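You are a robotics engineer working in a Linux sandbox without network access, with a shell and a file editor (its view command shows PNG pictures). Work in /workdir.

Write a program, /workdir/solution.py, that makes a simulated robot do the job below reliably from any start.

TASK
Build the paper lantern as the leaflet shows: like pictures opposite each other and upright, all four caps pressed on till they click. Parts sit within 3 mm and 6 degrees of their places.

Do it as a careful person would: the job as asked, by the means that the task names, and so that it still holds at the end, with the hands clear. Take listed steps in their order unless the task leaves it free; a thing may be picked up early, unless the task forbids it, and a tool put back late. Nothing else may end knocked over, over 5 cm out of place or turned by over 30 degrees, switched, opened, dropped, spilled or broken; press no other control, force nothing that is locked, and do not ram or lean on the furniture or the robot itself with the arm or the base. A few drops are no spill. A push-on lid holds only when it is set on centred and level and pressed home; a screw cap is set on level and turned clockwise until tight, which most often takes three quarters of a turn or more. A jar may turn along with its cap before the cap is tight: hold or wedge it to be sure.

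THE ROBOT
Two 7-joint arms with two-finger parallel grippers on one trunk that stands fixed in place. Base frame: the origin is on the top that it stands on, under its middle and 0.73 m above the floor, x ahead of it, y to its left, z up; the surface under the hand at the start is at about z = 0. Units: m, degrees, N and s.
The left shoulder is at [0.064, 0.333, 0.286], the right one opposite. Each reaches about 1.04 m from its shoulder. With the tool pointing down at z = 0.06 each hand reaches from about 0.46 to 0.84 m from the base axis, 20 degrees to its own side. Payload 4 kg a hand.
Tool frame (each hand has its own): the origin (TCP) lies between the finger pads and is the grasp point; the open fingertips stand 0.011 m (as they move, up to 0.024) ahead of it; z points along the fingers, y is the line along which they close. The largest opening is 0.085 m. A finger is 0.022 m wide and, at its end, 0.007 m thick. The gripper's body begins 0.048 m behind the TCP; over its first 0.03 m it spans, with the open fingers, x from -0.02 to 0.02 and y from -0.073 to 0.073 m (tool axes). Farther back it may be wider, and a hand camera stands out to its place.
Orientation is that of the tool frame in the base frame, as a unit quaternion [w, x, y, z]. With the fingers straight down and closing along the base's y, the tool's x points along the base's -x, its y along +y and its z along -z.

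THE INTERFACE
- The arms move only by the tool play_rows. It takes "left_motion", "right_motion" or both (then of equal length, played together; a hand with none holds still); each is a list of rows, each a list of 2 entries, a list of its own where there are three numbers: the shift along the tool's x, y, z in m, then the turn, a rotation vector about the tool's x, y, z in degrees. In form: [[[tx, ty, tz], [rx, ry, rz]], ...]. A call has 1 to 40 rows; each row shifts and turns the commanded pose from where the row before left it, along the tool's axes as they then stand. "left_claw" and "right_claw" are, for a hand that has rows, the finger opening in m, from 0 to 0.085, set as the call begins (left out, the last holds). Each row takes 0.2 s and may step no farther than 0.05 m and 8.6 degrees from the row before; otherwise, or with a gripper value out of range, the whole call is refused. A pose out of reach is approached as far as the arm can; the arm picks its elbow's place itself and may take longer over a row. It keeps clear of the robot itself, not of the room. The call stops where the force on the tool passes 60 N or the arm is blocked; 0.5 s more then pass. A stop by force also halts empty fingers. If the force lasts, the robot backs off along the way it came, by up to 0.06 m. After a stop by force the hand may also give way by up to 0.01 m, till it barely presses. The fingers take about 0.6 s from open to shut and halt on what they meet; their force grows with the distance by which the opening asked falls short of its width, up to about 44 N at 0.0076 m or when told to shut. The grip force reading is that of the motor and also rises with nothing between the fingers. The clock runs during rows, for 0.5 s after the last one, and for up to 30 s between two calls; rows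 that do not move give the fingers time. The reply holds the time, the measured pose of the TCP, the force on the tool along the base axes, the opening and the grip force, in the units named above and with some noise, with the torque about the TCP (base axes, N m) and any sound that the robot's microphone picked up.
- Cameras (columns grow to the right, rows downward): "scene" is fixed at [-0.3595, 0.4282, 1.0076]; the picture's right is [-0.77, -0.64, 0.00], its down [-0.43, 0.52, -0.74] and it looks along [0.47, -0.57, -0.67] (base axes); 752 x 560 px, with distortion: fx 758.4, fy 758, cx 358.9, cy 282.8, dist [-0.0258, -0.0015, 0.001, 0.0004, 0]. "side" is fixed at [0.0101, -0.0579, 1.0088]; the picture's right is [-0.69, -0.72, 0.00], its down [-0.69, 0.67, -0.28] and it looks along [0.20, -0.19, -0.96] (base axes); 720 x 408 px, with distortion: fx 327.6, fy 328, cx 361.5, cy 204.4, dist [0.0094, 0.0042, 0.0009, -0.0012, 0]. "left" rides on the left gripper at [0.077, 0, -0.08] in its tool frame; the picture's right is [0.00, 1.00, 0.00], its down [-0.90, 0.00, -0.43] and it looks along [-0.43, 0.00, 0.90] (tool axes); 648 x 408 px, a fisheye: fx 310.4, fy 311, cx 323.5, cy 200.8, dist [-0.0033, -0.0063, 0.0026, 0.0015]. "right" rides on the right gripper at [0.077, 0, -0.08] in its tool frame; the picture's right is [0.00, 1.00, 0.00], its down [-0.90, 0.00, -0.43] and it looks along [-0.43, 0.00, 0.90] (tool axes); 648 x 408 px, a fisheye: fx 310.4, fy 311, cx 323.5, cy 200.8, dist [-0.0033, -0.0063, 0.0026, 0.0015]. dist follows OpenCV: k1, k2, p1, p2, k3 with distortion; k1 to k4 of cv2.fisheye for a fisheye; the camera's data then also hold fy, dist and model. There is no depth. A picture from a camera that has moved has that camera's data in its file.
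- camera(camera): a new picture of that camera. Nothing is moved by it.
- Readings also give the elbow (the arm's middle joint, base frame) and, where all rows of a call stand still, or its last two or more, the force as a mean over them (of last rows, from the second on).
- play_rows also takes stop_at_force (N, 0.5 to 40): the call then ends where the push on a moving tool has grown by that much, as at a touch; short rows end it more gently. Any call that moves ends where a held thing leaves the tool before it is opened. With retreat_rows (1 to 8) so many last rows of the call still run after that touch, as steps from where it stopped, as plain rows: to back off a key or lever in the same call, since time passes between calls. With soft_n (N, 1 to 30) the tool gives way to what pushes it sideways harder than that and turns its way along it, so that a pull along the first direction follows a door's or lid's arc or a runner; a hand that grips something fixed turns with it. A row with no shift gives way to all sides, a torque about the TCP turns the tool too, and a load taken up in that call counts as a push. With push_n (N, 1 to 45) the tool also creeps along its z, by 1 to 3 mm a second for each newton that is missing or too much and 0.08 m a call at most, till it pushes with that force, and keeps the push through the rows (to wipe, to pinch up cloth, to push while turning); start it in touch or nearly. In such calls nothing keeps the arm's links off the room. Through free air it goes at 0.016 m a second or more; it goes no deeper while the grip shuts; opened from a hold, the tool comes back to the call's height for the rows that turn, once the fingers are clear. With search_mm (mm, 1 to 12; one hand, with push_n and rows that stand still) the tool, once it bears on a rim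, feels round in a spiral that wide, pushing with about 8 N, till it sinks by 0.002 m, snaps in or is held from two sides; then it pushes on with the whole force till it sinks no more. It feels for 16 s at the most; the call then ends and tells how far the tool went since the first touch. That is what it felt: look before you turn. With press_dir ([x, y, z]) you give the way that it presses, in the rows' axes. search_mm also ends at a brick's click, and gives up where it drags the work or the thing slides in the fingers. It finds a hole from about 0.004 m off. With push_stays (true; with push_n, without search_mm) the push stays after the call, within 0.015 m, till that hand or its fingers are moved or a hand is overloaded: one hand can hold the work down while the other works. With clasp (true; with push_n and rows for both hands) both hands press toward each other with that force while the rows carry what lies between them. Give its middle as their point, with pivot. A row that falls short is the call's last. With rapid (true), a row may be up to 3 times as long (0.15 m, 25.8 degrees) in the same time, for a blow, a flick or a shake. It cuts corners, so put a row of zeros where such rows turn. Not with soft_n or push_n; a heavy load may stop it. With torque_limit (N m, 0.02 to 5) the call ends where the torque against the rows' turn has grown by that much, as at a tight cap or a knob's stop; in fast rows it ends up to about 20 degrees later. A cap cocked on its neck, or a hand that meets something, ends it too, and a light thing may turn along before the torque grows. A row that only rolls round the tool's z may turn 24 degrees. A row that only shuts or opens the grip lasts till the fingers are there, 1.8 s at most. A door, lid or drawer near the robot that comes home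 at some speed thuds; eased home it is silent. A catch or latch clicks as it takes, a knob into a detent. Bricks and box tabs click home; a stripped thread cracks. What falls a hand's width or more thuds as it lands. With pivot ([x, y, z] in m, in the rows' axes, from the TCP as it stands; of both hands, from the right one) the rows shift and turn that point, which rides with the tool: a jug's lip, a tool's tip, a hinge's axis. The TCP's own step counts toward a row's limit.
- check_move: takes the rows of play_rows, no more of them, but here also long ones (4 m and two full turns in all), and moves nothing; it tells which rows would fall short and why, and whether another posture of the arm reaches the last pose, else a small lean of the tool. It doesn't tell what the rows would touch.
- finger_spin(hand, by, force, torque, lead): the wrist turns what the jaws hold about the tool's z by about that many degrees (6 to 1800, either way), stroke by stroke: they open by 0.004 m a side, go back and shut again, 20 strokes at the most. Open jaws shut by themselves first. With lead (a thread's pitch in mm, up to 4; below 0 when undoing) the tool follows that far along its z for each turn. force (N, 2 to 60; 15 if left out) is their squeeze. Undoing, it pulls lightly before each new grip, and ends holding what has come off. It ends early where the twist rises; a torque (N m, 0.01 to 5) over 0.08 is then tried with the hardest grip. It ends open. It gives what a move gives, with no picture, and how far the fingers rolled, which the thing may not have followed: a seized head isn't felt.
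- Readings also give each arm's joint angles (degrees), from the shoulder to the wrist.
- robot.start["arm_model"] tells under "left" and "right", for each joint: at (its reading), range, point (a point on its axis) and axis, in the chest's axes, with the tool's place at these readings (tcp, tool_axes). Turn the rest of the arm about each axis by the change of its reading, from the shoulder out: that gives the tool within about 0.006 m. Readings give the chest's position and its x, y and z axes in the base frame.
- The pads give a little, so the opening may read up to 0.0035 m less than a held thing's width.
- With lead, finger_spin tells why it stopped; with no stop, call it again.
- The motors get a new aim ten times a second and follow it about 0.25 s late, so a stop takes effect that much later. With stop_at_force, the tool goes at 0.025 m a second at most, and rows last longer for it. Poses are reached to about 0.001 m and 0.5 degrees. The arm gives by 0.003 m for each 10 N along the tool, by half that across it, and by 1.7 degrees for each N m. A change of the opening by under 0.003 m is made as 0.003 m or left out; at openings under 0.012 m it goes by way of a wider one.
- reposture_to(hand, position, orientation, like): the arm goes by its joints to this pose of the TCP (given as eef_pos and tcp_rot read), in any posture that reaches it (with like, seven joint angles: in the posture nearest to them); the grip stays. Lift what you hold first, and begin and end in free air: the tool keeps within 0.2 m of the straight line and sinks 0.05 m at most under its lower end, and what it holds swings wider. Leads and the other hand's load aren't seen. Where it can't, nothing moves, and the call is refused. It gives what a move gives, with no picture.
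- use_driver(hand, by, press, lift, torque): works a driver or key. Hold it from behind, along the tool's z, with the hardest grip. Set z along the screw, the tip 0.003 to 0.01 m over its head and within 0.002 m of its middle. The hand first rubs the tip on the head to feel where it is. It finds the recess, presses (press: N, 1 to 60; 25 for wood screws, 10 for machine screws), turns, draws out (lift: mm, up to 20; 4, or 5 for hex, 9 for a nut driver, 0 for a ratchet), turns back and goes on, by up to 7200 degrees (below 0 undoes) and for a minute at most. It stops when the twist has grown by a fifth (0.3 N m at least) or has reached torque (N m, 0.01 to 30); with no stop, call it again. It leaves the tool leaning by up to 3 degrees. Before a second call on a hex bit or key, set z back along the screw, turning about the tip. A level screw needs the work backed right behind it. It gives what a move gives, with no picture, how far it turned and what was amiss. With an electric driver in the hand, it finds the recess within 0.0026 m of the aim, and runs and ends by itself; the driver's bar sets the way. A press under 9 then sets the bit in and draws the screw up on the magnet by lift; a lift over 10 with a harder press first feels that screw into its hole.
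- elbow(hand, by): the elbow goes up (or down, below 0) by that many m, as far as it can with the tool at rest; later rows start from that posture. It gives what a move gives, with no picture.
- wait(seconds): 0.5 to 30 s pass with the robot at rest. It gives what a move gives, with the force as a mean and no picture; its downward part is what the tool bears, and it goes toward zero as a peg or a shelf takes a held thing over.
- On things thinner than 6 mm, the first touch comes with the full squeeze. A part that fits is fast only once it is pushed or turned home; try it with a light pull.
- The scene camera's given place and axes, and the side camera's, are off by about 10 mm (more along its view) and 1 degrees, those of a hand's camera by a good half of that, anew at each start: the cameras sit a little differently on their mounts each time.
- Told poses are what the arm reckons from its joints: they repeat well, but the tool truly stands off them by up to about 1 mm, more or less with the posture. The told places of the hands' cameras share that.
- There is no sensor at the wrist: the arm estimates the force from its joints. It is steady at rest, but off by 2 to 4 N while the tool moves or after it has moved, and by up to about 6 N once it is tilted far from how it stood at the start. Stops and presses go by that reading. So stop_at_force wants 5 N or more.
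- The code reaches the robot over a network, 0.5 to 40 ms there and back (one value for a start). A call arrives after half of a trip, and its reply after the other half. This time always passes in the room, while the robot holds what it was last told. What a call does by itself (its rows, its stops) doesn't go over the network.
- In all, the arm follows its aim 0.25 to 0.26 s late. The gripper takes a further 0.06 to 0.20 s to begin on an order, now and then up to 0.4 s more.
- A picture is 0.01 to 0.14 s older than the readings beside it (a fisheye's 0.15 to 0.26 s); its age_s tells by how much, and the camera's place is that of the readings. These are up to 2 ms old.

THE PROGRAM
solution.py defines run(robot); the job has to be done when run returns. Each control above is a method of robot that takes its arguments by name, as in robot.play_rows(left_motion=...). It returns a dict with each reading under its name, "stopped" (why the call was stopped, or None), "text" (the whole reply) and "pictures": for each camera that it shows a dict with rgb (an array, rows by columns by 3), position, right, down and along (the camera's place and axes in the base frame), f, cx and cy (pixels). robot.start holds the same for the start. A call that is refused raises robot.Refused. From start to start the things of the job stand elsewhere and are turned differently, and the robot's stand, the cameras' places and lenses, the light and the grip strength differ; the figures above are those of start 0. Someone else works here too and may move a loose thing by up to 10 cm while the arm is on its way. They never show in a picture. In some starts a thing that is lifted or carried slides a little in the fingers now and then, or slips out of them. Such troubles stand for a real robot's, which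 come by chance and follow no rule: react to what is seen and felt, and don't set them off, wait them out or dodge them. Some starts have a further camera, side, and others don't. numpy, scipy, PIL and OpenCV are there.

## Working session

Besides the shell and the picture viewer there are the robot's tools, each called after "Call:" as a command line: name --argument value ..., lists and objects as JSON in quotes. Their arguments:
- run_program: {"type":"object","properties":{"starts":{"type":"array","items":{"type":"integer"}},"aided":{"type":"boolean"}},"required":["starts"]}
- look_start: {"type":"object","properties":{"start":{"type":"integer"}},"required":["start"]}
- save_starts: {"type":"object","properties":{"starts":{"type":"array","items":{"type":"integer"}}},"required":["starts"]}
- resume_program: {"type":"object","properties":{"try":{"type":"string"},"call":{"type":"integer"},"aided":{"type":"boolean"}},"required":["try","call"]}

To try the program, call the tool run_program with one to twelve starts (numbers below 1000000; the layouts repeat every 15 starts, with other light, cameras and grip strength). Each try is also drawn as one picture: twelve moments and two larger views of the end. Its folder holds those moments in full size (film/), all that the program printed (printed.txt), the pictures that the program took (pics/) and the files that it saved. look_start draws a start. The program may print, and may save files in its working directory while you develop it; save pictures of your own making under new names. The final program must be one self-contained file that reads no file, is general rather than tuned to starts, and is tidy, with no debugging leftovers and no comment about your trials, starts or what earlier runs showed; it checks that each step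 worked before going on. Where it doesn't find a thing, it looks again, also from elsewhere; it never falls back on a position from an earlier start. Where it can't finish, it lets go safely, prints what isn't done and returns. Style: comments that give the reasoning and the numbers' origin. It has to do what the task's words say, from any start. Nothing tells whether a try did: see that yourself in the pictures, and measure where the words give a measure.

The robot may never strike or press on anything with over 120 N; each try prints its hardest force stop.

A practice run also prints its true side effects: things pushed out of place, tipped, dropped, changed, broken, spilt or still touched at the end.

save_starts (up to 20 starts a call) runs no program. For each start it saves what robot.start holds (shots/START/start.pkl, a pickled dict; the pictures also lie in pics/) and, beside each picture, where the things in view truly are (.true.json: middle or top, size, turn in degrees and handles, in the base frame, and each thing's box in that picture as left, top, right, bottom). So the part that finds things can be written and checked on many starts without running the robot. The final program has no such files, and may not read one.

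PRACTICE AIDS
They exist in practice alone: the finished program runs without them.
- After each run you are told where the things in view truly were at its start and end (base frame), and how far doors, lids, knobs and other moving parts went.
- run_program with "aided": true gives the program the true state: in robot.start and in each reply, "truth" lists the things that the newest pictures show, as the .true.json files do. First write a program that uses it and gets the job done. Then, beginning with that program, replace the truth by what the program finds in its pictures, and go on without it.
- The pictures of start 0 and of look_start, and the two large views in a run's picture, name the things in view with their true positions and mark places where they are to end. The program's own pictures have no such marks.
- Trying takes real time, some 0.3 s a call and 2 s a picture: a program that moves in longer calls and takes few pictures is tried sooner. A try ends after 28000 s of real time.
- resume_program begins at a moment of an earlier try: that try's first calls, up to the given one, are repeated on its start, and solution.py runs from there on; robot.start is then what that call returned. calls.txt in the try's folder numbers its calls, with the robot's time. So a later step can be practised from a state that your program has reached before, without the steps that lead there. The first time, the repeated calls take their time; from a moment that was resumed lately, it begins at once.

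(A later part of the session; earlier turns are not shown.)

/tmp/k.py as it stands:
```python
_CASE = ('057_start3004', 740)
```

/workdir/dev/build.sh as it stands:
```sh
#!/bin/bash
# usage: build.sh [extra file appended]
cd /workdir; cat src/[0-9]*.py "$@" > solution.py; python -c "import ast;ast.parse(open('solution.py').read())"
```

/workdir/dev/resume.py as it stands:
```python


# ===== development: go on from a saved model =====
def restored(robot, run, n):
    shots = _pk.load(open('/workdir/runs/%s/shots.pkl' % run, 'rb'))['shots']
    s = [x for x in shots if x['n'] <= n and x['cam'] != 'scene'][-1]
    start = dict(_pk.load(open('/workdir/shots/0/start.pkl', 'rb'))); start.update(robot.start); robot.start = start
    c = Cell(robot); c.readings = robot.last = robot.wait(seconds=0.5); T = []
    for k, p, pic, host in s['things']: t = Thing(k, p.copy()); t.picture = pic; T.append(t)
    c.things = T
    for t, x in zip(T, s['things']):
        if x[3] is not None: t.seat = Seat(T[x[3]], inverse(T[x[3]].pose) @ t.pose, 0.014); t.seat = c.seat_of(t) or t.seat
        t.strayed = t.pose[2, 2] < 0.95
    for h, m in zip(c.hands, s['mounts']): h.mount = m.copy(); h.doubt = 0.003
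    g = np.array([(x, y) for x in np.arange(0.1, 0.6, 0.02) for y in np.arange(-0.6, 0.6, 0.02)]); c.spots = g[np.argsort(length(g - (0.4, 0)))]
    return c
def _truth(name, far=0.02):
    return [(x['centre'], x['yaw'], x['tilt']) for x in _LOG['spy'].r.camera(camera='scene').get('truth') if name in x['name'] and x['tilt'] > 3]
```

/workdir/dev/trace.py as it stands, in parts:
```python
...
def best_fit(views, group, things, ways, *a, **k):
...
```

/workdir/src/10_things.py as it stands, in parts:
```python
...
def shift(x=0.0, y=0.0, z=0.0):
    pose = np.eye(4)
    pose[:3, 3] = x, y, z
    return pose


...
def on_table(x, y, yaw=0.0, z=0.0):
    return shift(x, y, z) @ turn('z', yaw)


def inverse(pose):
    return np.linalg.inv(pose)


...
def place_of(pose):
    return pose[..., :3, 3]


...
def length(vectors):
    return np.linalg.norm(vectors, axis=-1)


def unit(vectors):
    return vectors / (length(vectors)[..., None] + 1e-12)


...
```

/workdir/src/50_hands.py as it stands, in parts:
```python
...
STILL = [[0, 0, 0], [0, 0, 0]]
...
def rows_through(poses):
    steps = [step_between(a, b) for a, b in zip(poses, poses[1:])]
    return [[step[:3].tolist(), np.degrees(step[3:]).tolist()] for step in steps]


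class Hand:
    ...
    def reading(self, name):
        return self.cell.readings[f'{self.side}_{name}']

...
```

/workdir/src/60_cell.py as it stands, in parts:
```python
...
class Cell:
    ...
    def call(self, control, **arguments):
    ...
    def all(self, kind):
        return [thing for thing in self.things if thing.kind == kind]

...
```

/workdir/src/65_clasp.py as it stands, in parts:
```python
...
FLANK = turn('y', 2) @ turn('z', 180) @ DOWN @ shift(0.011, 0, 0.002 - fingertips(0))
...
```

```bash
cd /workdir && awk '$1>=236 && $1<=273' runs/071_start3004/log.txt | cut -c1-190; sed -n '975,1020p' runs/071_start3004/calls.txt; ls runs/071_start3004/pics | sed -n '25,70p' | tr '\n' ' '
```

```text
238 1391.6 l move<g<swing_down<stand_up<_standing 13 [-0. -0.  0.]  -> [0.3035, 0.156, 0.1698] lean 10.0 yaw -151.2 F [-9.7, -5.0, 0.7] op 0.0 24.0 q [-28, 15, -69, 131, 20, 36, 96] 
239 1394.8 l move<g<swing_down<stand_up<_standing 13 [-0. -0.  0.]  -> [0.3036, 0.156, 0.1698] lean 10.0 yaw -151.2 F [-9.4, -5.0, 0.7] op 0.0 23.4 q [-28, 15, -69, 131, 20, 35, 96] 
242 1398.6 l move<g<swing_down<stand_up<_standing 13 [-0. -0.  0.]  -> [0.3033, 0.1561, 0.1698] lean 9.9 yaw -151.2 F [-9.7, -5.7, 1.2] op 0.0 23.9 q [-28, 15, -69, 131, 20, 36, 96] 
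243 1401.7 l move<g<swing_down<stand_up<_standing 13 [-0. -0.  0.]  -> [0.3035, 0.1561, 0.1698] lean 10.0 yaw -151.2 F [-9.4, -5.4, 0.4] op 0.0 23.6 q [-28, 15, -69, 131, 20, 35, 96] 
246 1406.3 l move<g<swing_down<stand_up<_standing 17 [  0.  -17.1   0.4]  -> [0.3115, 0.1398, 0.1681] lean 33.4 yaw -152.6 F [-9.8, -4.8, -1.6] op 0.0 23.9 q [18, 43, -46, 96, 29, 90, 77] 
249 1408.0 l move<g<swing_down<stand_up<_standing 3 [ 2.  -0.  -0.1]  -> [0.311, 0.1398, 0.1677] lean 33.4 yaw -152.4 F [-6.8, -3.5, -1.6] op 0.0 23.9 q [18, 43, -46, 96, 29, 90, 77] 
252 1409.7 l move<g<swing_down<stand_up<_standing 3 [ 0. -0.  0.]  -> [0.311, 0.1398, 0.1677] lean 33.4 yaw -152.4 F [-6.8, -3.5, -1.6] op 0.0 23.6 q [18, 43, -46, 96, 29, 90, 77] 
255 1412.2 l move<g<set_down<stand_up<_standing 7 [  1.1 -21.2  31.8]  -> [0.3106, 0.1404, 0.1297] lean 33.5 yaw -152.4 F [-7.0, -3.3, -1.9] op 0.0 23.9 q [19, 47, -44, 98, 31, 85, 75] 
256 1413.4 l move<g<set_down<stand_up<_standing 3 [ 0.  -0.4  0.6]  -> [0.3112, 0.1408, 0.1292] lean 33.4 yaw -152.4 F [-7.2, -3.6, -2.3] op 0.0 24.1 q [19, 47, -44, 98, 31, 85, 75] 
257 1414.5 l move<g<set_down<stand_up<_standing 3 [ 0.  -0.4  0.6]  -> [0.3114, 0.1401, 0.1285] lean 33.4 yaw -152.4 F [-7.7, -3.5, -2.1] op 0.0 23.6 q [20, 47, -44, 98, 31, 85, 75] 
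258 1415.6 l move<g<set_down<stand_up<_standing 3 [ 0.  -0.4  0.6]  -> [0.3109, 0.1404, 0.1278] lean 33.4 yaw -152.4 F [-7.9, -3.4, -1.8] op 0.0 24.1 q [20, 47, -44, 98, 31, 84, 75] 
259 1416.8 l move<g<set_down<stand_up<_standing 3 [ 0.  -0.4  0.6]  -> [0.3111, 0.1407, 0.1271] lean 33.4 yaw -152.4 F [-7.7, -3.6, -1.7] op 0.0 24.0 q [20, 47, -44, 98, 31, 84, 75] 
260 1417.9 l move<g<set_down<stand_up<_standing 3 [ 0.  -0.4  0.6]  -> [0.3109, 0.1406, 0.127] lean 33.5 yaw -152.4 F [-7.5, -3.6, 1.3] op 0.0 23.5 q [20, 47, -44, 98, 31, 84, 75] 
261 1419.1 l move<g<set_down<stand_up<_standing 3 [ 0.  0. -0.]  -> [0.3109, 0.1407, 0.127] lean 33.5 yaw -152.4 F [-7.6, -3.7, 1.4] op 0.0 24.2 q [20, 47, -44, 98, 31, 84, 75] 
262 1420.2 l move<g<set_down<stand_up<_standing 3 [ 0.7  0.  -0. ]  -> [0.3115, 0.141, 0.1269] lean 33.6 yaw -152.4 F [-6.6, -3.2, 1.1] op 0.0 24.1 q [20, 47, -44, 98, 31, 84, 75] 
263 1421.3 l move<g<set_down<stand_up<_standing 3 [ 0.7  0.  -0. ]  -> [0.3113, 0.141, 0.1269] lean 33.5 yaw -152.4 F [-5.7, -2.7, -0.9] op 0.0 24.1 q [20, 47, -44, 98, 31, 84, 75] 
264 1422.5 l move<g<set_down<stand_up<_standing 3 [ 0.7  0.  -0. ]  -> [0.3111, 0.1409, 0.1261] lean 33.6 yaw -152.5 F [-3.7, -1.5, -0.1] op 0.0 23.9 q [20, 47, -44, 98, 32, 84, 75] 
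265 1423.6 l move<g<set_down<stand_up<_standing 3 [ 0.7  0.  -0. ]  -> [0.3106, 0.1407, 0.1261] lean 33.4 yaw -152.5 F [-2.7, -0.8, -1.3] op 0.0 24.0 q [20, 47, -44, 98, 32, 84, 74] 
266 1424.8 l move<g<set_down<stand_up<_standing 3 [ 0.7  0.  -0. ]  -> [0.3108, 0.1407, 0.1261] lean 33.4 yaw -152.5 F [-2.2, -0.8, -1.5] op 0.0 24.1 q [20, 47, -44, 98, 32, 84, 74] 
267 1425.9 l move<g<set_down<stand_up<_standing 3 [ 0.7  0.  -0. ]  -> [0.3106, 0.1407, 0.1261] lean 33.4 yaw -152.5 F [-1.5, -0.5, -1.7] op 0.0 23.7 q [20, 47, -44, 98, 32, 84, 74] 
268 1427.0 l move<g<set_down<stand_up<_standing 3 [ 0.7  0.  -0. ]  -> [0.3096, 0.1401, 0.1263] lean 33.4 yaw -152.4 F [-0.4, 0.5, -1.8] op 0.0 26.9 q [20, 47, -44, 98, 32, 84, 74] 
269 1428.3 l move<g<set_down<stand_up<_standing 3 [ 0.7  0.  -0. ]  -> [0.3087, 0.1395, 0.1262] lean 33.4 yaw -152.4 F [-0.6, 0.8, -2.1] op 0.0 26.6 q [20, 47, -44, 98, 31, 84, 74] 
270 1429.7 l move<g<stand_up<_standing<choose 4 [ 5.4  0.  -0.2]  -> [0.3043, 0.1368, 0.1262] lean 33.4 yaw -152.4 F [-0.7, -0.1, -0.8] op 0.0 27.7 q [20, 47, -44, 99, 31, 84, 74] 
271 1431.8 l move<g<stand_up<_standing<choose 8 [ -1.2  23.1 -34.7]  -> [0.3039, 0.1369, 0.1681] lean 33.4 yaw -152.4 F [-1.3, -0.5, -0.5] op 0.0 27.6 q [20, 43, -46, 96, 28, 89, 76] 
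272 1435.8 l move<g<stand_up<_standing<choose 17 [27.  17.2 -0.5]  -> [0.2731, 0.1388, 0.1715] lean 10.3 yaw -151.2 F [0.3, 0.2, 0.2] op 0.0 26.9 q [-24, 10, -69, 133, 16, 34, 94] 
975 1381.5 s camera
976 1381.6 s camera
977 1385.0 s play_rows
978 1388.1 s play_rows
979 1388.1 s camera
980 1388.2 s camera
981 1391.6 s play_rows
982 1394.8 s play_rows
983 1394.8 s camera
984 1394.9 s camera
985 1398.6 s play_rows
986 1401.7 s play_rows
987 1401.8 s camera
988 1401.8 s camera
989 1406.3 s play_rows
990 1406.3 s camera
991 1406.4 s camera
992 1408.0 s play_rows
993 1408.0 s camera
994 1408.1 s camera
995 1409.7 s play_rows
996 1409.8 s camera
997 1409.8 s camera
998 1412.2 s play_rows
999 1413.4 s play_rows
1000 1414.5 s play_rows
1001 1415.6 s play_rows
1002 1416.8 s play_rows
1003 1417.9 s play_rows
1004 1419.1 s play_rows
1005 1420.2 s play_rows
1006 1421.3 s play_rows
1007 1422.5 s play_rows
1008 1423.6 s play_rows
1009 1424.8 s play_rows
1010 1425.9 s play_rows
1011 1427.0 s play_rows
1012 1428.3 s play_rows
1013 1429.7 s play_rows
1014 1429.7 s camera
1015 1431.8 s play_rows
1016 1431.9 s camera
1017 1435.8 s play_rows
1018 1435.9 s camera
1019 1436.1 s check_move
1020 1439.5 s play_rows
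1053_left.json 1053_left.png 1054_right.json 1054_right.png 1056_left.json 1056_left.png 1057_right.json 1057_right.png 1074_scene.json 1074_scene.png 1076_scene.json 1076_scene.png 1078_scene.json 1078_scene.png 1089_left.json 1089_left.png 1095_left.json 1095_left.png 1099_left.json 1099_left.png 1105_left.json 1105_left.png 1109_left.json 1109_left.png 1113_left.json 1113_left.png 1119_left.json 1119_left.png 1141_left.json 1141_left.png 1143_right.json 1143_right.png 1176_left.json 1176_left.png 1177_right.json 1177_right.png 1181_left.json 1181_left.png 1182_right.json 1182_right.png 1185_left.json 1185_left.png 1186_right.json 1186_right.png 1189_left.json 1189_left.png 
```

```bash
cd /workdir && ls runs/071_start3004/pics | tr '\n' ' ' | cut -c1-900; cat dev/mont.py
```

```text
1031_left.json 1031_left.png 1032_right.json 1032_right.png 1035_left.json 1035_left.png 1036_right.json 1036_right.png 1039_left.json 1039_left.png 1040_right.json 1040_right.png 1043_left.json 1043_left.png 1044_right.json 1044_right.png 1047_left.json 1047_left.png 1048_right.json 1048_right.png 1050_left.json 1050_left.png 1051_right.json 1051_right.png 1053_left.json 1053_left.png 1054_right.json 1054_right.png 1056_left.json 1056_left.png 1057_right.json 1057_right.png 1074_scene.json 1074_scene.png 1076_scene.json 1076_scene.png 1078_scene.json 1078_scene.png 1089_left.json 1089_left.png 1095_left.json 1095_left.png 1099_left.json 1099_left.png 1105_left.json 1105_left.png 1109_left.json 1109_left.png 1113_left.json 1113_left.png 1119_left.json 1119_left.png 1141_left.json 1141_left.png 1143_right.json 1143_right.png 1176_left.json 1176_left.png 1177_right.json 1177_right.png 1181
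import cv2,numpy as np,sys
def mont(files,cols,w,out):
    ims=[]
    for f in files:
        im=cv2.imread(f) if isinstance(f,str) else f
        h=int(round(w*im.shape[0]/im.shape[1])); ims.append(cv2.resize(im,(w,h),interpolation=cv2.INTER_AREA))
    H=max(i.shape[0] for i in ims)
    ims=[np.vstack([i,np.zeros((H-i.shape[0],w,3),np.uint8)]) for i in ims]
    while len(ims)%cols: ims.append(np.zeros_like(ims[0]))
    cv2.imwrite(out,np.vstack([np.hstack(ims[i:i+cols]) for i in range(0,len(ims),cols)]))
```

```bash
cd /workdir && cat > dev/exp18.py <<'EOF'

def _run(robot):
    cell = restored(robot, '071_start3004', 254); L, R = cell.hands
    def truth():
        T = robot.r.camera(camera='left').get('truth')
        return [(x['centre'], x['yaw'], x['tilt']) for x in T if ('panel' in x['name'] and 'rack' not in x['name'] and length(np.array(x['centre'][:2]) - (0.36, 0.18)) < 0.09)]
    tips = lambda: [place_of(h.tool @ inverse(FLANK)) for h in cell.hands]
    x = unit((tips()[0] - tips()[1]) * (1, 1, 0)); y = np.cross((0, 0, 1), x); F = np.array([x, y, (0, 0, 1)]); o = np.mean(tips(), 0) * (1, 1, 0)
    def show(w): print(w, *[np.round(F @ (t - o) * 1e3, 1) for t in tips()], *[np.round(F @ h.reading('contact_force'), 1) for h in cell.hands], truth())
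    def both(gap=0, z=0, n=1, side=0):
        cell.call('play_rows', **{h.side + '_motion': rows_through([shift(*(k / n * (s * gap * x + side * y + (0, 0, z)))) @ h.tool for k in range(n + 1)]) + [STILL] * 2 for h, s in zip(cell.hands, (1, -1))})
    show('start')
    for n in range(9): both(gap=0.0007); show('out')
    both(gap=0.004); show('out'); cell.call('wait', seconds=3); show('wait'); both(z=0.03, n=4); show('up')
EOF
dev/build.sh dev/trace.py dev/resume.py dev/exp18.py
```

```text
(no output)
```

Call:
resume_program --try "071_start3004" --call 1003 --aided true

```text
start 3004: the program ran to its end; ended at 1436 s after 27 calls; force stops 0; side effects: none; picture: runs/072_start3004/film.png
truly, at the start (base frame, m): lantern base middle [0.105, -0.169, 0.013], turned -96.0 degrees; battery candle middle [-0.049, -0.154, 0.036], turned 4.0 degrees; grooved post middle [0.178, -0.407, 0.095], turned -61.0 degrees; grooved post middle [0.202, -0.451, 0.095], turned 29.0 degrees; grooved post middle [0.226, -0.495, 0.095], turned -61.0 degrees; grooved post middle [0.25, -0.538, 0.095], turned -151.0 degrees; toadstool panel middle [0.098, 0.025, 0.071], turned -92.0 degrees; fir panel middle [0.143, 0.023, 0.071], turned -92.0 degrees; toadstool panel middle [0.233, 0.02, 0.071], turned -92.0 degrees; fir panel middle [0.188, 0.022, 0.071], turned -92.0 degrees; crown frame middle [0.032, -0.529, 0.006], turned 106.0 degrees; post cap middle [-0.027, -0.314, 0.011], turned -84.0 degrees; post cap middle [0.26, -0.26, 0.011], turned 152.0 degrees; post cap middle [0.247, -0.119, 0.011], turned 151.0 degrees; post cap middle [-0.107, -0.333, 0.011], turned -5.0 degrees; paper lantern leaflet middle [0.407, -0.204, 0.133], turned -90.0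 degrees
truly, at the end (base frame, m): lantern base middle [0.105, -0.169, 0.013], turned -96.0 degrees; battery candle middle [0.104, -0.169, 0.052], turned 27.0 degrees; grooved post middle [0.041, -0.22, 0.097], turned -6.0 degrees; grooved post middle [0.169, -0.118, 0.097], turned 175.0 degrees; grooved post middle [0.157, -0.233, 0.097], turned 84.0 degrees; grooved post middle [0.053, -0.105, 0.097], turned -95.0 degrees; toadstool panel middle [-0.023, -0.203, 0.017], turned 167.0 degrees; fir panel middle [0.099, -0.227, 0.091], turned -6.0 degrees; toadstool panel middle [0.163, -0.176, 0.091], turned -96.0 degrees; fir panel middle [0.389, 0.14, 0.003], turned 41.0 degrees; crown frame middle [0.032, -0.529, 0.006], turned 106.0 degrees; post cap middle [-0.027, -0.314, 0.011], turned -84.0 degrees; post cap middle [0.26, -0.26, 0.011], turned 152.0 degrees; post cap middle [0.247, -0.119, 0.011], turned 151.0 degrees; post cap middle [-0.107, -0.333, 0.011], turned -5.0 degrees; panel rack middle [0.166, 0.023, 0.014], turned -92.0 degrees
```

```bash
cd /workdir && grep -v "^END\|^ *$" runs/072_start3004/printed.txt | cut -c1-200
```

```text
start [ 52.4   0.  108. ] [-52.4   0.  111.2] [8.5 0.  1.3] [-7.2 -2.   1.1] [([0.362, 0.181, 0.066], 29.0, 1)]
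out [ 51.7  -0.1 108. ] [-53.1   0.1 110.5] [ 7.2 -0.1  1. ] [-6.  -1.8  1.5] [([0.363, 0.181, 0.066], 28.0, 1)]
out [ 51.9  -0.2 108. ] [-53.1  -1.2 110.5] [ 6.4  0.  -0.8] [-5.2 -2.   0.8] [([0.362, 0.182, 0.066], 29.0, 1)]
out [ 51.9  -0.3 107.3] [-53.   -1.  110.5] [4. 0. 0.] [-3.7 -1.1  1.7] [([0.362, 0.181, 0.066], 29.0, 1)]
out [ 52.4  -0.3 107.2] [-52.4  -1.4 110.1] [ 2.9  0.  -1.3] [-2.5 -1.5  1.3] [([0.362, 0.181, 0.066], 29.0, 1)]
out [ 52.1  -0.3 107.2] [-52.6  -2.3 110.7] [ 2.5  0.2 -1.5] [-1.8 -1.4  1.2] [([0.362, 0.182, 0.066], 30.0, 1)]
out [ 53.1  -0.  107.3] [-52.   -2.4 110.8] [ 0.3 -0.  -1.6] [ 0.3 -1.6  1.3] [([0.361, 0.182, 0.066], 30.0, 1)]
out [ 53.3   0.  107.2] [-53.   -2.5 110.7] [ 0.3  0.2 -1.5] [ 0.9 -1.6  0.7] [([0.365, 0.175, 0.065], 30.0, 6)]
out [ 54.5  -0.  107.2] [-54.1  -2.3 110.8] [-0.4  0.4 -1.6] [ 0.8 -2.1  0.1] [([0.371, 0.166, 0.062], 35.0, 20)]
out [ 55.3   0.  107.3] [-55.1  -2.5 110.7] [-0.2  0.4 -1.4] [ 0.6 -2.   0.4] [([0.371, 0.166, 0.062], 35.0, 20)]
out [ 58.9   0.2 107.3] [-58.7  -2.6 110.7] [-0.  -0.3 -1.4] [ 0.9 -0.1  1. ] [([0.374, 0.158, 0.057], 42.0, 35)]
wait [ 58.9   0.2 107.2] [-58.8  -2.5 110.9] [ 0.2 -0.3 -1.4] [ 0.9 -0.1  1. ] [([0.374, 0.158, 0.056], 42.0, 35)]
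up [ 59.    0.5 137.7] [-58.5  -2.4 140.8] [ 0.7 -0.2 -1.8] [-0.1 -2.3 -0.3] [([0.389, 0.14, 0.003], 41.0, 90)]
real time 225 s, cpu 1 s
```

```bash
cd /workdir && cat > dev/exp18.py <<'EOF'

def _run(robot):
    cell = restored(robot, '071_start3004', 254); L, R = cell.hands
    def truth():
        T = robot.r.camera(camera='left').get('truth')
        return [(x['centre'], x['yaw'], x['tilt']) for x in T if ('panel' in x['name'] and 'rack' not in x['name'] and length(np.array(x['centre'][:2]) - (0.36, 0.18)) < 0.09)]
    tips = lambda: [place_of(h.tool @ inverse(FLANK)) for h in cell.hands]
    x = unit((tips()[0] - tips()[1]) * (1, 1, 0)); y = np.cross((0, 0, 1), x); F = np.array([x, y, (0, 0, 1)]); o = np.mean(tips(), 0) * (1, 1, 0)
    def show(w): print(w, *[np.round(F @ (t - o) * 1e3, 1) for t in tips()], *[np.round(F @ h.reading('contact_force'), 1) for h in cell.hands], truth())
    def both(gap=0, z=0, n=1, side=0):
        cell.call('play_rows', **{h.side + '_motion': rows_through([shift(*(k / n * (s * gap * x + side * y + (0, 0, z)))) @ h.tool for k in range(n + 1)]) + [STILL] * 2 for h, s in zip(cell.hands, (1, -1))})
    p = min(cell.all('panel'), key=lambda t: length(t.middle - (0.36, 0.18, 0.1))); p.seat = None
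    def look(w):
        mid = np.mean(tips(), 0); hub = on_table(mid[0], mid[1], np.degrees(np.arctan2(x[1], x[0])), mid[2]); out = []
        V = [h.look() for h in cell.hands]
        for views in (V, V[:1], V[1:]):
            p.pose = hub @ shift(z=-0.109)
            s = best_fit(views, [p], cell.things, [(p.pose, (0.002, 0.003, 0.003, 8, 2, 2), 12)], hub, bonus=0.03)
            q = inverse(hub) @ p.pose
            out.append('%.2f tilt %.2f roll %.2f at %s' % (s, np.degrees(np.arctan2(q[1, 2], q[2, 2])), np.degrees(np.arctan2(q[0, 2], q[2, 2])), np.round(F @ (p.place - o) * 1e3, 1)))
        print('  LOOK', w, ' | '.join(out))
    show('start'); look('start'); both(z=-0.0015); show('down'); both(side=_SIDE); show('side'); look('side')
    for n in range(9):
        both(gap=0.0007); show('out')
        if n in (3, 5, 6, 8): look('out')
    both(gap=0.004); show('out'); cell.call('wait', seconds=3); show('wait'); look('free'); both(z=0.03, n=4); show('up')
EOF
echo "_SIDE = 0.002" > /tmp/k.py; dev/build.sh dev/trace.py dev/resume.py dev/exp18.py /tmp/k.py
```

```text
(no output)
```

Call:
resume_program --try "071_start3004" --call 1003 --aided true

```text
start 3004: the program ran to its end; ended at 1441 s after 45 calls; force stops 0; side effects: none; picture: runs/073_start3004/film.png
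truly, at the start (base frame, m): lantern base middle [0.105, -0.169, 0.013], turned -96.0 degrees; battery candle middle [-0.049, -0.154, 0.036], turned 4.0 degrees; grooved post middle [0.178, -0.407, 0.095], turned -61.0 degrees; grooved post middle [0.202, -0.451, 0.095], turned 29.0 degrees; grooved post middle [0.226, -0.495, 0.095], turned -61.0 degrees; grooved post middle [0.25, -0.538, 0.095], turned -151.0 degrees; toadstool panel middle [0.098, 0.025, 0.071], turned -92.0 degrees; fir panel middle [0.143, 0.023, 0.071], turned -92.0 degrees; toadstool panel middle [0.233, 0.02, 0.071], turned -92.0 degrees; fir panel middle [0.188, 0.022, 0.071], turned -92.0 degrees; crown frame middle [0.032, -0.529, 0.006], turned 106.0 degrees; post cap middle [-0.027, -0.314, 0.011], turned -84.0 degrees; post cap middle [0.26, -0.26, 0.011], turned 152.0 degrees; post cap middle [0.247, -0.119, 0.011], turned 151.0 degrees; post cap middle [-0.107, -0.333, 0.011], turned -5.0 degrees; paper lantern leaflet middle [0.407, -0.204, 0.133], turned -90.0 degrees
truly, at the end (base frame, m): lantern base middle [0.105, -0.169, 0.013], turned -96.0 degrees; battery candle middle [0.104, -0.169, 0.052], turned 27.0 degrees; grooved post middle [0.041, -0.22, 0.097], turned -6.0 degrees; grooved post middle [0.169, -0.118, 0.097], turned 175.0 degrees; grooved post middle [0.157, -0.233, 0.097], turned 84.0 degrees; grooved post middle [0.053, -0.105, 0.097], turned -95.0 degrees; toadstool panel middle [-0.023, -0.203, 0.017], turned 167.0 degrees; fir panel middle [0.099, -0.227, 0.091], turned -6.0 degrees; toadstool panel middle [0.163, -0.176, 0.091], turned -96.0 degrees; fir panel middle [0.327, 0.242, 0.003], turned 30.0 degrees; crown frame middle [0.032, -0.529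, 0.006], turned 106.0 degrees; post cap middle [-0.027, -0.314, 0.011], turned -84.0 degrees; post cap middle [0.26, -0.26, 0.011], turned 152.0 degrees; post cap middle [0.247, -0.119, 0.011], turned 151.0 degrees; post cap middle [-0.107, -0.333, 0.011], turned -5.0 degrees; panel rack middle [0.166, 0.023, 0.014], turned -92.0 degrees
```

```bash
cd /workdir && grep -v "^END\|^ *$\|look panel" $(ls -d runs/* | tail -1)/printed.txt | cut -c1-200
```

```text
start [ 52.4   0.  108. ] [-52.4   0.  111.2] [ 8.4 -0.2  1.3] [-7.2 -2.   1. ] [([0.362, 0.181, 0.066], 29.0, 1)]
  LOOK start 0.76 tilt 0.11 roll 1.21 at [-2.8  1.   1.5] | 0.94 tilt 0.16 roll 1.45 at [-3.4 -0.4  1.3] | 0.98 tilt 0.00 roll 1.21 at [-1.6  1.3  0.8]
down [ 51.7   0.  107.1] [-53.1  -0.5 110.1] [ 8.8 -0.1  1.7] [-8.7 -1.3  2.4] [([0.363, 0.181, 0.066], 29.0, 1)]
side [ 51.6   2.  107.1] [-53.3   1.6 110.2] [ 8.7 -1.   1.2] [-8.8 -1.9  1.5] [([0.363, 0.18, 0.066], 29.0, 1)]
  LOOK side 0.80 tilt 0.73 roll 0.88 at [-1.5  1.3 -0.2] | 0.96 tilt 1.14 roll 1.30 at [-3.8 -0.7  0.3] | 0.97 tilt 0.80 roll 0.83 at [-1.6  1.5  0.1]
out [ 51.9   2.1 106.8] [-53.1   1.6 110.2] [ 6.3 -0.7  0.7] [-6.9 -1.6  1.6] [([0.363, 0.18, 0.066], 29.0, 1)]
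out [ 51.7   2.2 106.8] [-53.4   1.4 109.7] [ 5.9 -0.6  0.4] [-6.2 -1.4  1.6] [([0.363, 0.18, 0.065], 29.0, 1)]
out [ 51.7   2.4 106. ] [-53.3   0.6 109.1] [ 3.9 -0.4 -0.4] [-4.3 -1.5  2.2] [([0.363, 0.18, 0.065], 29.0, 1)]
out [ 52.5   2.3 106. ] [-52.6   0.5 108.8] [ 3.2 -0.7 -1.3] [-3.  -1.7  1.4] [([0.362, 0.18, 0.065], 29.0, 1)]
  LOOK out 0.80 tilt 0.86 roll 0.21 at [-1.3  0.9  0.3] | 0.95 tilt 1.49 roll 1.18 at [-2.9 -1.2 -0.9] | 0.95 tilt 0.74 roll 0.20 at [ 0.6  0.7 -0.6]
out [ 52.9   2.3 106. ] [-52.1  -0.3 108.9] [ 2.8 -0.6 -1.7] [-1.9 -1.7  1.3] [([0.361, 0.18, 0.065], 30.0, 1)]
out [ 52.8   2.3 106. ] [-52.2  -0.3 108.9] [ 2.5 -0.7 -1.6] [-1.4 -1.7  1.1] [([0.361, 0.18, 0.065], 30.0, 1)]
  LOOK out 0.80 tilt 0.86 roll 0.14 at [-0.2  0.5 -0.3] | 0.96 tilt 1.43 roll 1.20 at [-2.6 -1.4 -0.9] | 0.94 tilt 0.57 roll 0.40 at [ 0.5  0.5 -0.7]
out [ 53.6   2.4 106.1] [-53.4   0.  108.6] [ 0.9 -0.1 -1.8] [ 0.7 -1.   0.8] [([0.352, 0.197, 0.063], 30.0, 17)]
  LOOK out 0.60 tilt -0.17 roll 1.79 at [-2.9 -2.7 -4. ] | 0.82 tilt -1.05 roll 2.01 at [-2.6 -1.9 -0.9] | 0.47 tilt 1.06 roll 0.83 at [-1.3 -0.9 -1.4]
out [ 53.6   2.5 106. ] [-54.   -0.4 108.5] [ 1.  -0.3 -1.8] [ 0.3 -1.7  0.3] [([0.327, 0.242, 0.003], 30.0, 90)]
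out [ 54.5   2.7 106.1] [-54.1  -0.4 108.7] [ 0.8 -0.5 -1.7] [ 0.3 -1.7  0.3] [([0.327, 0.242, 0.003], 30.0, 90)]
  LOOK out 0.47 tilt 5.19 roll 0.60 at [-0.7 -9.6 -2.3] | 0.56 tilt 5.02 roll 0.34 at [-0.2 -9.3 -1.2] | 0.40 tilt 4.91 roll 0.73 at [-0.9 -8.5 -0.6]
out [ 59.3   2.1 106.1] [-58.5  -0.5 108.9] [ 0.6 -1.1 -1.3] [ 0.9 -1.9  0.3] [([0.327, 0.242, 0.003], 30.0, 90)]
wait [ 59.3   2.2 106.1] [-58.5  -0.5 109.1] [ 0.9 -0.8 -1.5] [ 0.9 -1.8  0.3] [([0.327, 0.242, 0.003], 30.0, 90)]
  LOOK free 0.47 tilt 5.21 roll -0.06 at [ 1.1 -9.7 -2.7] | 0.58 tilt 5.34 roll 0.61 at [-0.9 -9.4 -0.8] | 0.42 tilt 4.48 roll 0.75 at [-0.8 -8.1 -0.5]
up [ 58.9   2.4 136.2] [-59.   -0.2 139.1] [ 1.  -0.  -3.2] [ 0.4 -1.8 -1.8] [([0.327, 0.242, 0.003], 30.0, 90)]
real time 40 s, cpu 3 s
```

```bash
cd /workdir && for r in 062 063 064 065 066 067 068 069 070; do echo == $r; grep -h "CLASP\|truth err\|^up\|^CASE\|Going on\|STUCK" runs/${r}_*/printed.txt | cut -c1-150; done
```

```text
== 062
CASE 034_start0 147
CLASP 0.104 0.11 [-10  10] [-30  20] [0.451 0.221 0.   ] tilt -90.00000000001556
   truth err [ -1.4 -26.2  60.8] 2.9 t90 fir
Going on after this: the panel is not between the hands
CLASP 0.104 0.11 [-10  10] [-30  20] [0.453 0.222 0.   ] tilt -90.00000006140931
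   truth err [ -0.  -36.9  66.3] 0.1 t90 fir
Going on after this: the panel is not between the hands
CLASP 0.104 0.11 [-10  10] [-30  20] [0.453 0.235 0.   ] tilt -90.00000021156691
   truth err [  5.9 -28.8  66.3] -2.0 t90 fir
Going on after this: the panel is not between the hands
CLASP 0.104 0.11 [-10  10] [-30  20] [0.448 0.24  0.   ] tilt -90.00000019468061
   truth err [ 0.8  0.5 -0.3] 0.1 t90 fir
Going on after this: the right hand did not arrive: stopped in row 12 (right hand): the force on the tool passed its limit at 70 N (the readings are f
Going on after this: every way with the panel has failed once
CLASP 0.104 0.11 [-10  10] [-30  20] [0.448 0.24  0.   ] tilt -90.00000019468061
   truth err [  1.1 -55.3  94.5] -0.8 t90 fir
Going on after this: the panel is not between the hands
CLASP 0.104 0.11 [  0 -20] [ 30 -20] [0.448 0.138 0.   ] tilt 89.99999999995127
   truth err [ 105.7 -105.8   -0.3] -1.1 t90 fir
Going on after this: the right hand did not arrive: stopped in row 9 (right hand): the force on the tool passed its limit at 66 N (the readings are fr
Going on after this: every way with the panel has failed once
CLASP 0.104 0.11 [-20 -40] [ 20 -30] [0.343 0.244 0.   ] tilt 90.00000034180603
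   truth err [173.7 -31.1  -0.3] 14.6 t90 fir
Going on after this: the right hand did not arrive: None
Going on after this: the right hand did not arrive: None
STUCK a panel rack is nowhere to be seen
== 063
CASE 057_start3003 504
CLASP 0.104 0.11 [-20   0] [-30  20] [ 0.644 -0.199  0.11 ] tilt 89.99999984629277
   truth err [ 55.6 -30.8 102.1] 3.3 t90 toadstool
Going on after this: the panel is not between the hands
CLASP 0.104 0.11 [-10  10] [-10  40] [ 0.514 -0.124  0.11 ] tilt -89.9999999999891
   truth err [-34.2  32.   84.6] 1.3 t78 toadstool
Going on after this: the panel is not between the hands
STUCK neither arm can bring the panel to its place
== 064
up 0.01 gap -10.0 F -0.6 0.0 slack -20.5 [np.float64(-0.0059), np.float64(-0.0066)] [([0.45, 0.231, 0.003], -179.0, 90)]
up 0.03 gap -10.0 F -0.2 1.3 slack -20.7 [np.float64(-0.0054), np.float64(-0.0074)] [([0.45, 0.231, 0.003], -179.0, 90)]
up 0.06 gap -10.0 F -0.4 0.1 slack -20.5 [np.float64(-0.0056), np.float64(-0.0072)] [([0.45, 0.231, 0.003], -179.0, 90)]
up 0.09 gap -10.0 F -0.8 -0.3 slack -20.4 [np.float64(-0.0061), np.float64(-0.0071)] [([0.45, 0.231, 0.003], -179.0, 90)]
up 0.12 gap -10.0 F -0.5 -0.5 slack -20.1 [np.float64(-0.006), np.float64(-0.0072)] [([0.45, 0.231, 0.003], -179.0, 90)]
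up 0.14 gap -10.0 F -1.2 -0.5 slack -19.5 [np.float64(-0.0061), np.float64(-0.0076)] [([0.45, 0.231, 0.003], -179.0, 90)]
== 065
up 0.01 gap -5.5 F 5.7 -1.4 slack -2.4 [-2.5, -6.8] [([0.447, 0.23, 0.01], -178.0, 90)]
up 0.03 gap -5.5 F 5.5 -0.5 slack -2.4 [-2.2, -6.1] [([0.447, 0.23, 0.03], -178.0, 90)]
up 0.06 gap -5.5 F 5.4 1.5 slack -2.2 [-3.0, -6.6] [([0.448, 0.23, 0.059], -178.0, 90)]
up 0.09 gap -5.5 F 5.4 0.0 slack -2.4 [-2.9, -7.1] [([0.448, 0.23, 0.089], -178.0, 89)]
up 0.12 gap -5.5 F 5.9 0.4 slack -2.4 [-3.3, -6.5] [([0.448, 0.231, 0.119], -178.0, 89)]
up 0.14 gap -5.5 F 6.5 -0.5 slack -2.5 [-3.6, -7.0] [([0.447, 0.231, 0.143], -179.0, 89)]
== 066
up 0.02 gap -5.5 F 7.5 -0.9 slack -2.5 [-2.0, -6.9] [([0.448, 0.23, 0.02], -179.0, 90)]
up 0.14 gap -5.5 F 5.3 0.2 slack -2.1 [-1.5, -4.7] [([0.448, 0.23, 0.146], -179.0, 89)]
== 067
CASE 057_start3003 504
CLASP 0.104 0.09 [-10  20] [-10  50] [-40  50] 40 [ 0.559 -0.164  0.09 ] tilt 90.00000030304136
   truth err [ 19.  -28.5  49.9] -7.0 t77 toadstool
Going on after this: the panel had to be stood up
CLASP 0.104 0.11 [ 0 20] [-20   0] [-20  30] 50 [ 0.318 -0.176  0.11 ] tilt -77.33376952094702
   truth err [  1.  -15.4  39.6] -12.9 t68 toadstool
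Going on after this: the panel had to be stood up
CLASP 0.104 0.11 [ 0 20] [-20   0] [-40  10] 50 [ 0.322 -0.16   0.11 ] tilt -66.96929509837591
   truth err [-33.6   9.3  42.3] 5.6 t78 toadstool
Going on after this: the panel had to be stood up
STUCK neither arm can bring the panel to its place
== 068
up [ 56.1  -1.7 119.3] [-59.8   0.2 121.3] [-2.1 -0.3 -0.5] [ 0.8  1.4 -0.2] [([0.542, -0.133, 0.016], 27.0, 77)]
up [ 55.8  -2.1 149.1] [-59.7   0.5 150.9] [-1.5 -0.6 -0.5] [1.2 0.3 0.2] [([0.542, -0.133, 0.016], 27.0, 77)]
== 069
up [ 54.8   0.4 120.3] [-59.    2.  122.4] [-2.2 -1.1 -1.1] [ 0.2  0.6 -0.9] [([0.559, -0.163, 0.065], 23.0, 0)]
== 070
CASE 057_start3006 470
Going on after this: the right hand did not arrive: stopped in row 7 (right hand): the force on the tool passed its limit at 78 N (the readings are fr
STUCK a panel is nowhere to be seen
```

```bash
cd /workdir && ls runs/073_start3004/pics | head -30 | tr '\n' ' '; cat shots/0/pics/000_scene.true.json 2>/dev/null | head -c 1500
```

```text
1068_left.json 1068_left.png 1069_left.json 1069_left.png 1070_right.json 1070_right.png 1072_left.json 1072_left.png 1074_left.json 1074_left.png 1075_left.json 1075_left.png 1076_right.json 1076_right.png 1078_left.json 1078_left.png 1080_left.json 1080_left.png 1082_left.json 1082_left.png 1084_left.json 1084_left.png 1085_left.json 1085_left.png 1086_right.json 1086_right.png 1088_left.json 1088_left.png 1090_left.json 1090_left.png {"time_s": 0.0, "things": [{"name": "lantern base", "centre": [0.272, -0.188, 0.013], "size": [0.156, 0.156, 0.026], "yaw": -66.0, "tilt": 0, "foot_top_z": [0.0, 0.026], "box": [242, 310, 356, 401]}, {"name": "battery candle", "centre": [0.03, -0.193, 0.036], "size": [0.04, 0.04, 0.072], "yaw": 2.0, "tilt": 0, "foot_top_z": [0.0, 0.072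], "box": [400, 400, 427, 438]}, {"name": "grooved post", "centre": [0.342, -0.397, 0.095], "size": [0.02, 0.02, 0.169], "yaw": -106.0, "tilt": 0, "foot_top_z": [0.01, 0.179], "box": [339, 206, 354, 275]}, {"name": "grooved post", "centre": [0.329, -0.445, 0.095], "size": [0.02, 0.02, 0.169], "yaw": -16.0, "tilt": 0, "foot_top_z": [0.01, 0.179], "box": [361, 197, 376, 265]}, {"name": "grooved post", "centre": [0.315, -0.493, 0.095], "size": [0.02, 0.02, 0.169], "yaw": -106.0, "tilt": 0, "foot_top_z": [0.01, 0.179], "box": [381, 187, 397, 256]}, {"name": "grooved post", "centre": [0.301, -0.541, 0.095], "size": [0.02, 0.02, 0.169], "yaw": 164.0, "tilt": 0, "foot_top_z": [0.01, 0.179], "box": [401, 179, 418, 246]}, {"name": "toadstool panel", "centre": [0.201, 0.03, 0.071], "size": [0.104, 0.005, 0.13], "yaw": -92.0, "tilt": 2, "foot_top_z": [0.006, 0.136], "box": [199, 386, 264, 477]}, {"name": "fir panel", "centre": [0.246, 0.029, 0.071], "size": [0.104, 0.005, 0.13], "yaw": -92.0, "tilt": 2, "foot_top_z": [0.006, 0.136], "box": [179, 370, 241, 459]}, {"name": "toadstool panel", "centre": [0.336, 0.026, 0.071], "size": [0.104, 0.005, 0.13], "yaw
```

```bash
cd /workdir; for f in dev/raise0.py dev/raise1.py dev/exp1[0-4].py dev/exp16.py dev/exp9.py dev/exp8.py; do echo "== $f $(wc -l < $f) $(date -r $f +%H:%M)"; head -4 $f | cut -c1-200; done
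```

```text
== dev/raise0.py 26 11:24
import sys; sys.path.insert(0,'dev')
from common import *
GAP=0.055
def tilted(theta): return turn('y', np.asarray(theta,float) - 90) @ shift(0.0027) @ turn('z', 90)
== dev/raise1.py 30 11:25
import sys; sys.path.insert(0,'dev')
from raise0 import *
LS=[(side,ga) for side in (1,-1) for ga in (-45,-30,-15,0,15,30,45)]
LP=np.array([lifter_poses(s,g,12) for s,g in LS])
== dev/exp10.py 46 09:22


OP = 0.04
TIP = np.array([(x, 0, fingertips(OP) - 0.0005) for x in (-0.011, 0.011)])
== dev/exp11.py 20 09:20


def _run(robot):
    cell = restored(robot, '034_start0', 147); hand = cell.hands[0]
== dev/exp12.py 45 11:20


def _run(robot):
    cell = restored(robot, '034_start0', 147); lifter, stop = cell.hands
== dev/exp13.py 22 12:12


def _run(robot):
    cell = restored(robot, '034_start0', 147); hand = cell.hands[0]
== dev/exp14.py 52 12:22


def _run(robot):
    cell = restored(robot, '034_start0', 147); L, R = cell.hands
== dev/exp16.py 41 13:10

def _tools(self, hub, leans, gap):
    out = []
    for lean, yaw, s in zip(leans, (0, 180), (-1, 1)):
== dev/exp9.py 26 09:14


def _run(robot):
    cell = restored(robot, '034_start0', 147); hand = cell.hands[1]
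== dev/exp8.py 41 09:10


def _run(robot):
    cell = restored(robot, '034_start0', 147); hand = cell.hands[1]
```

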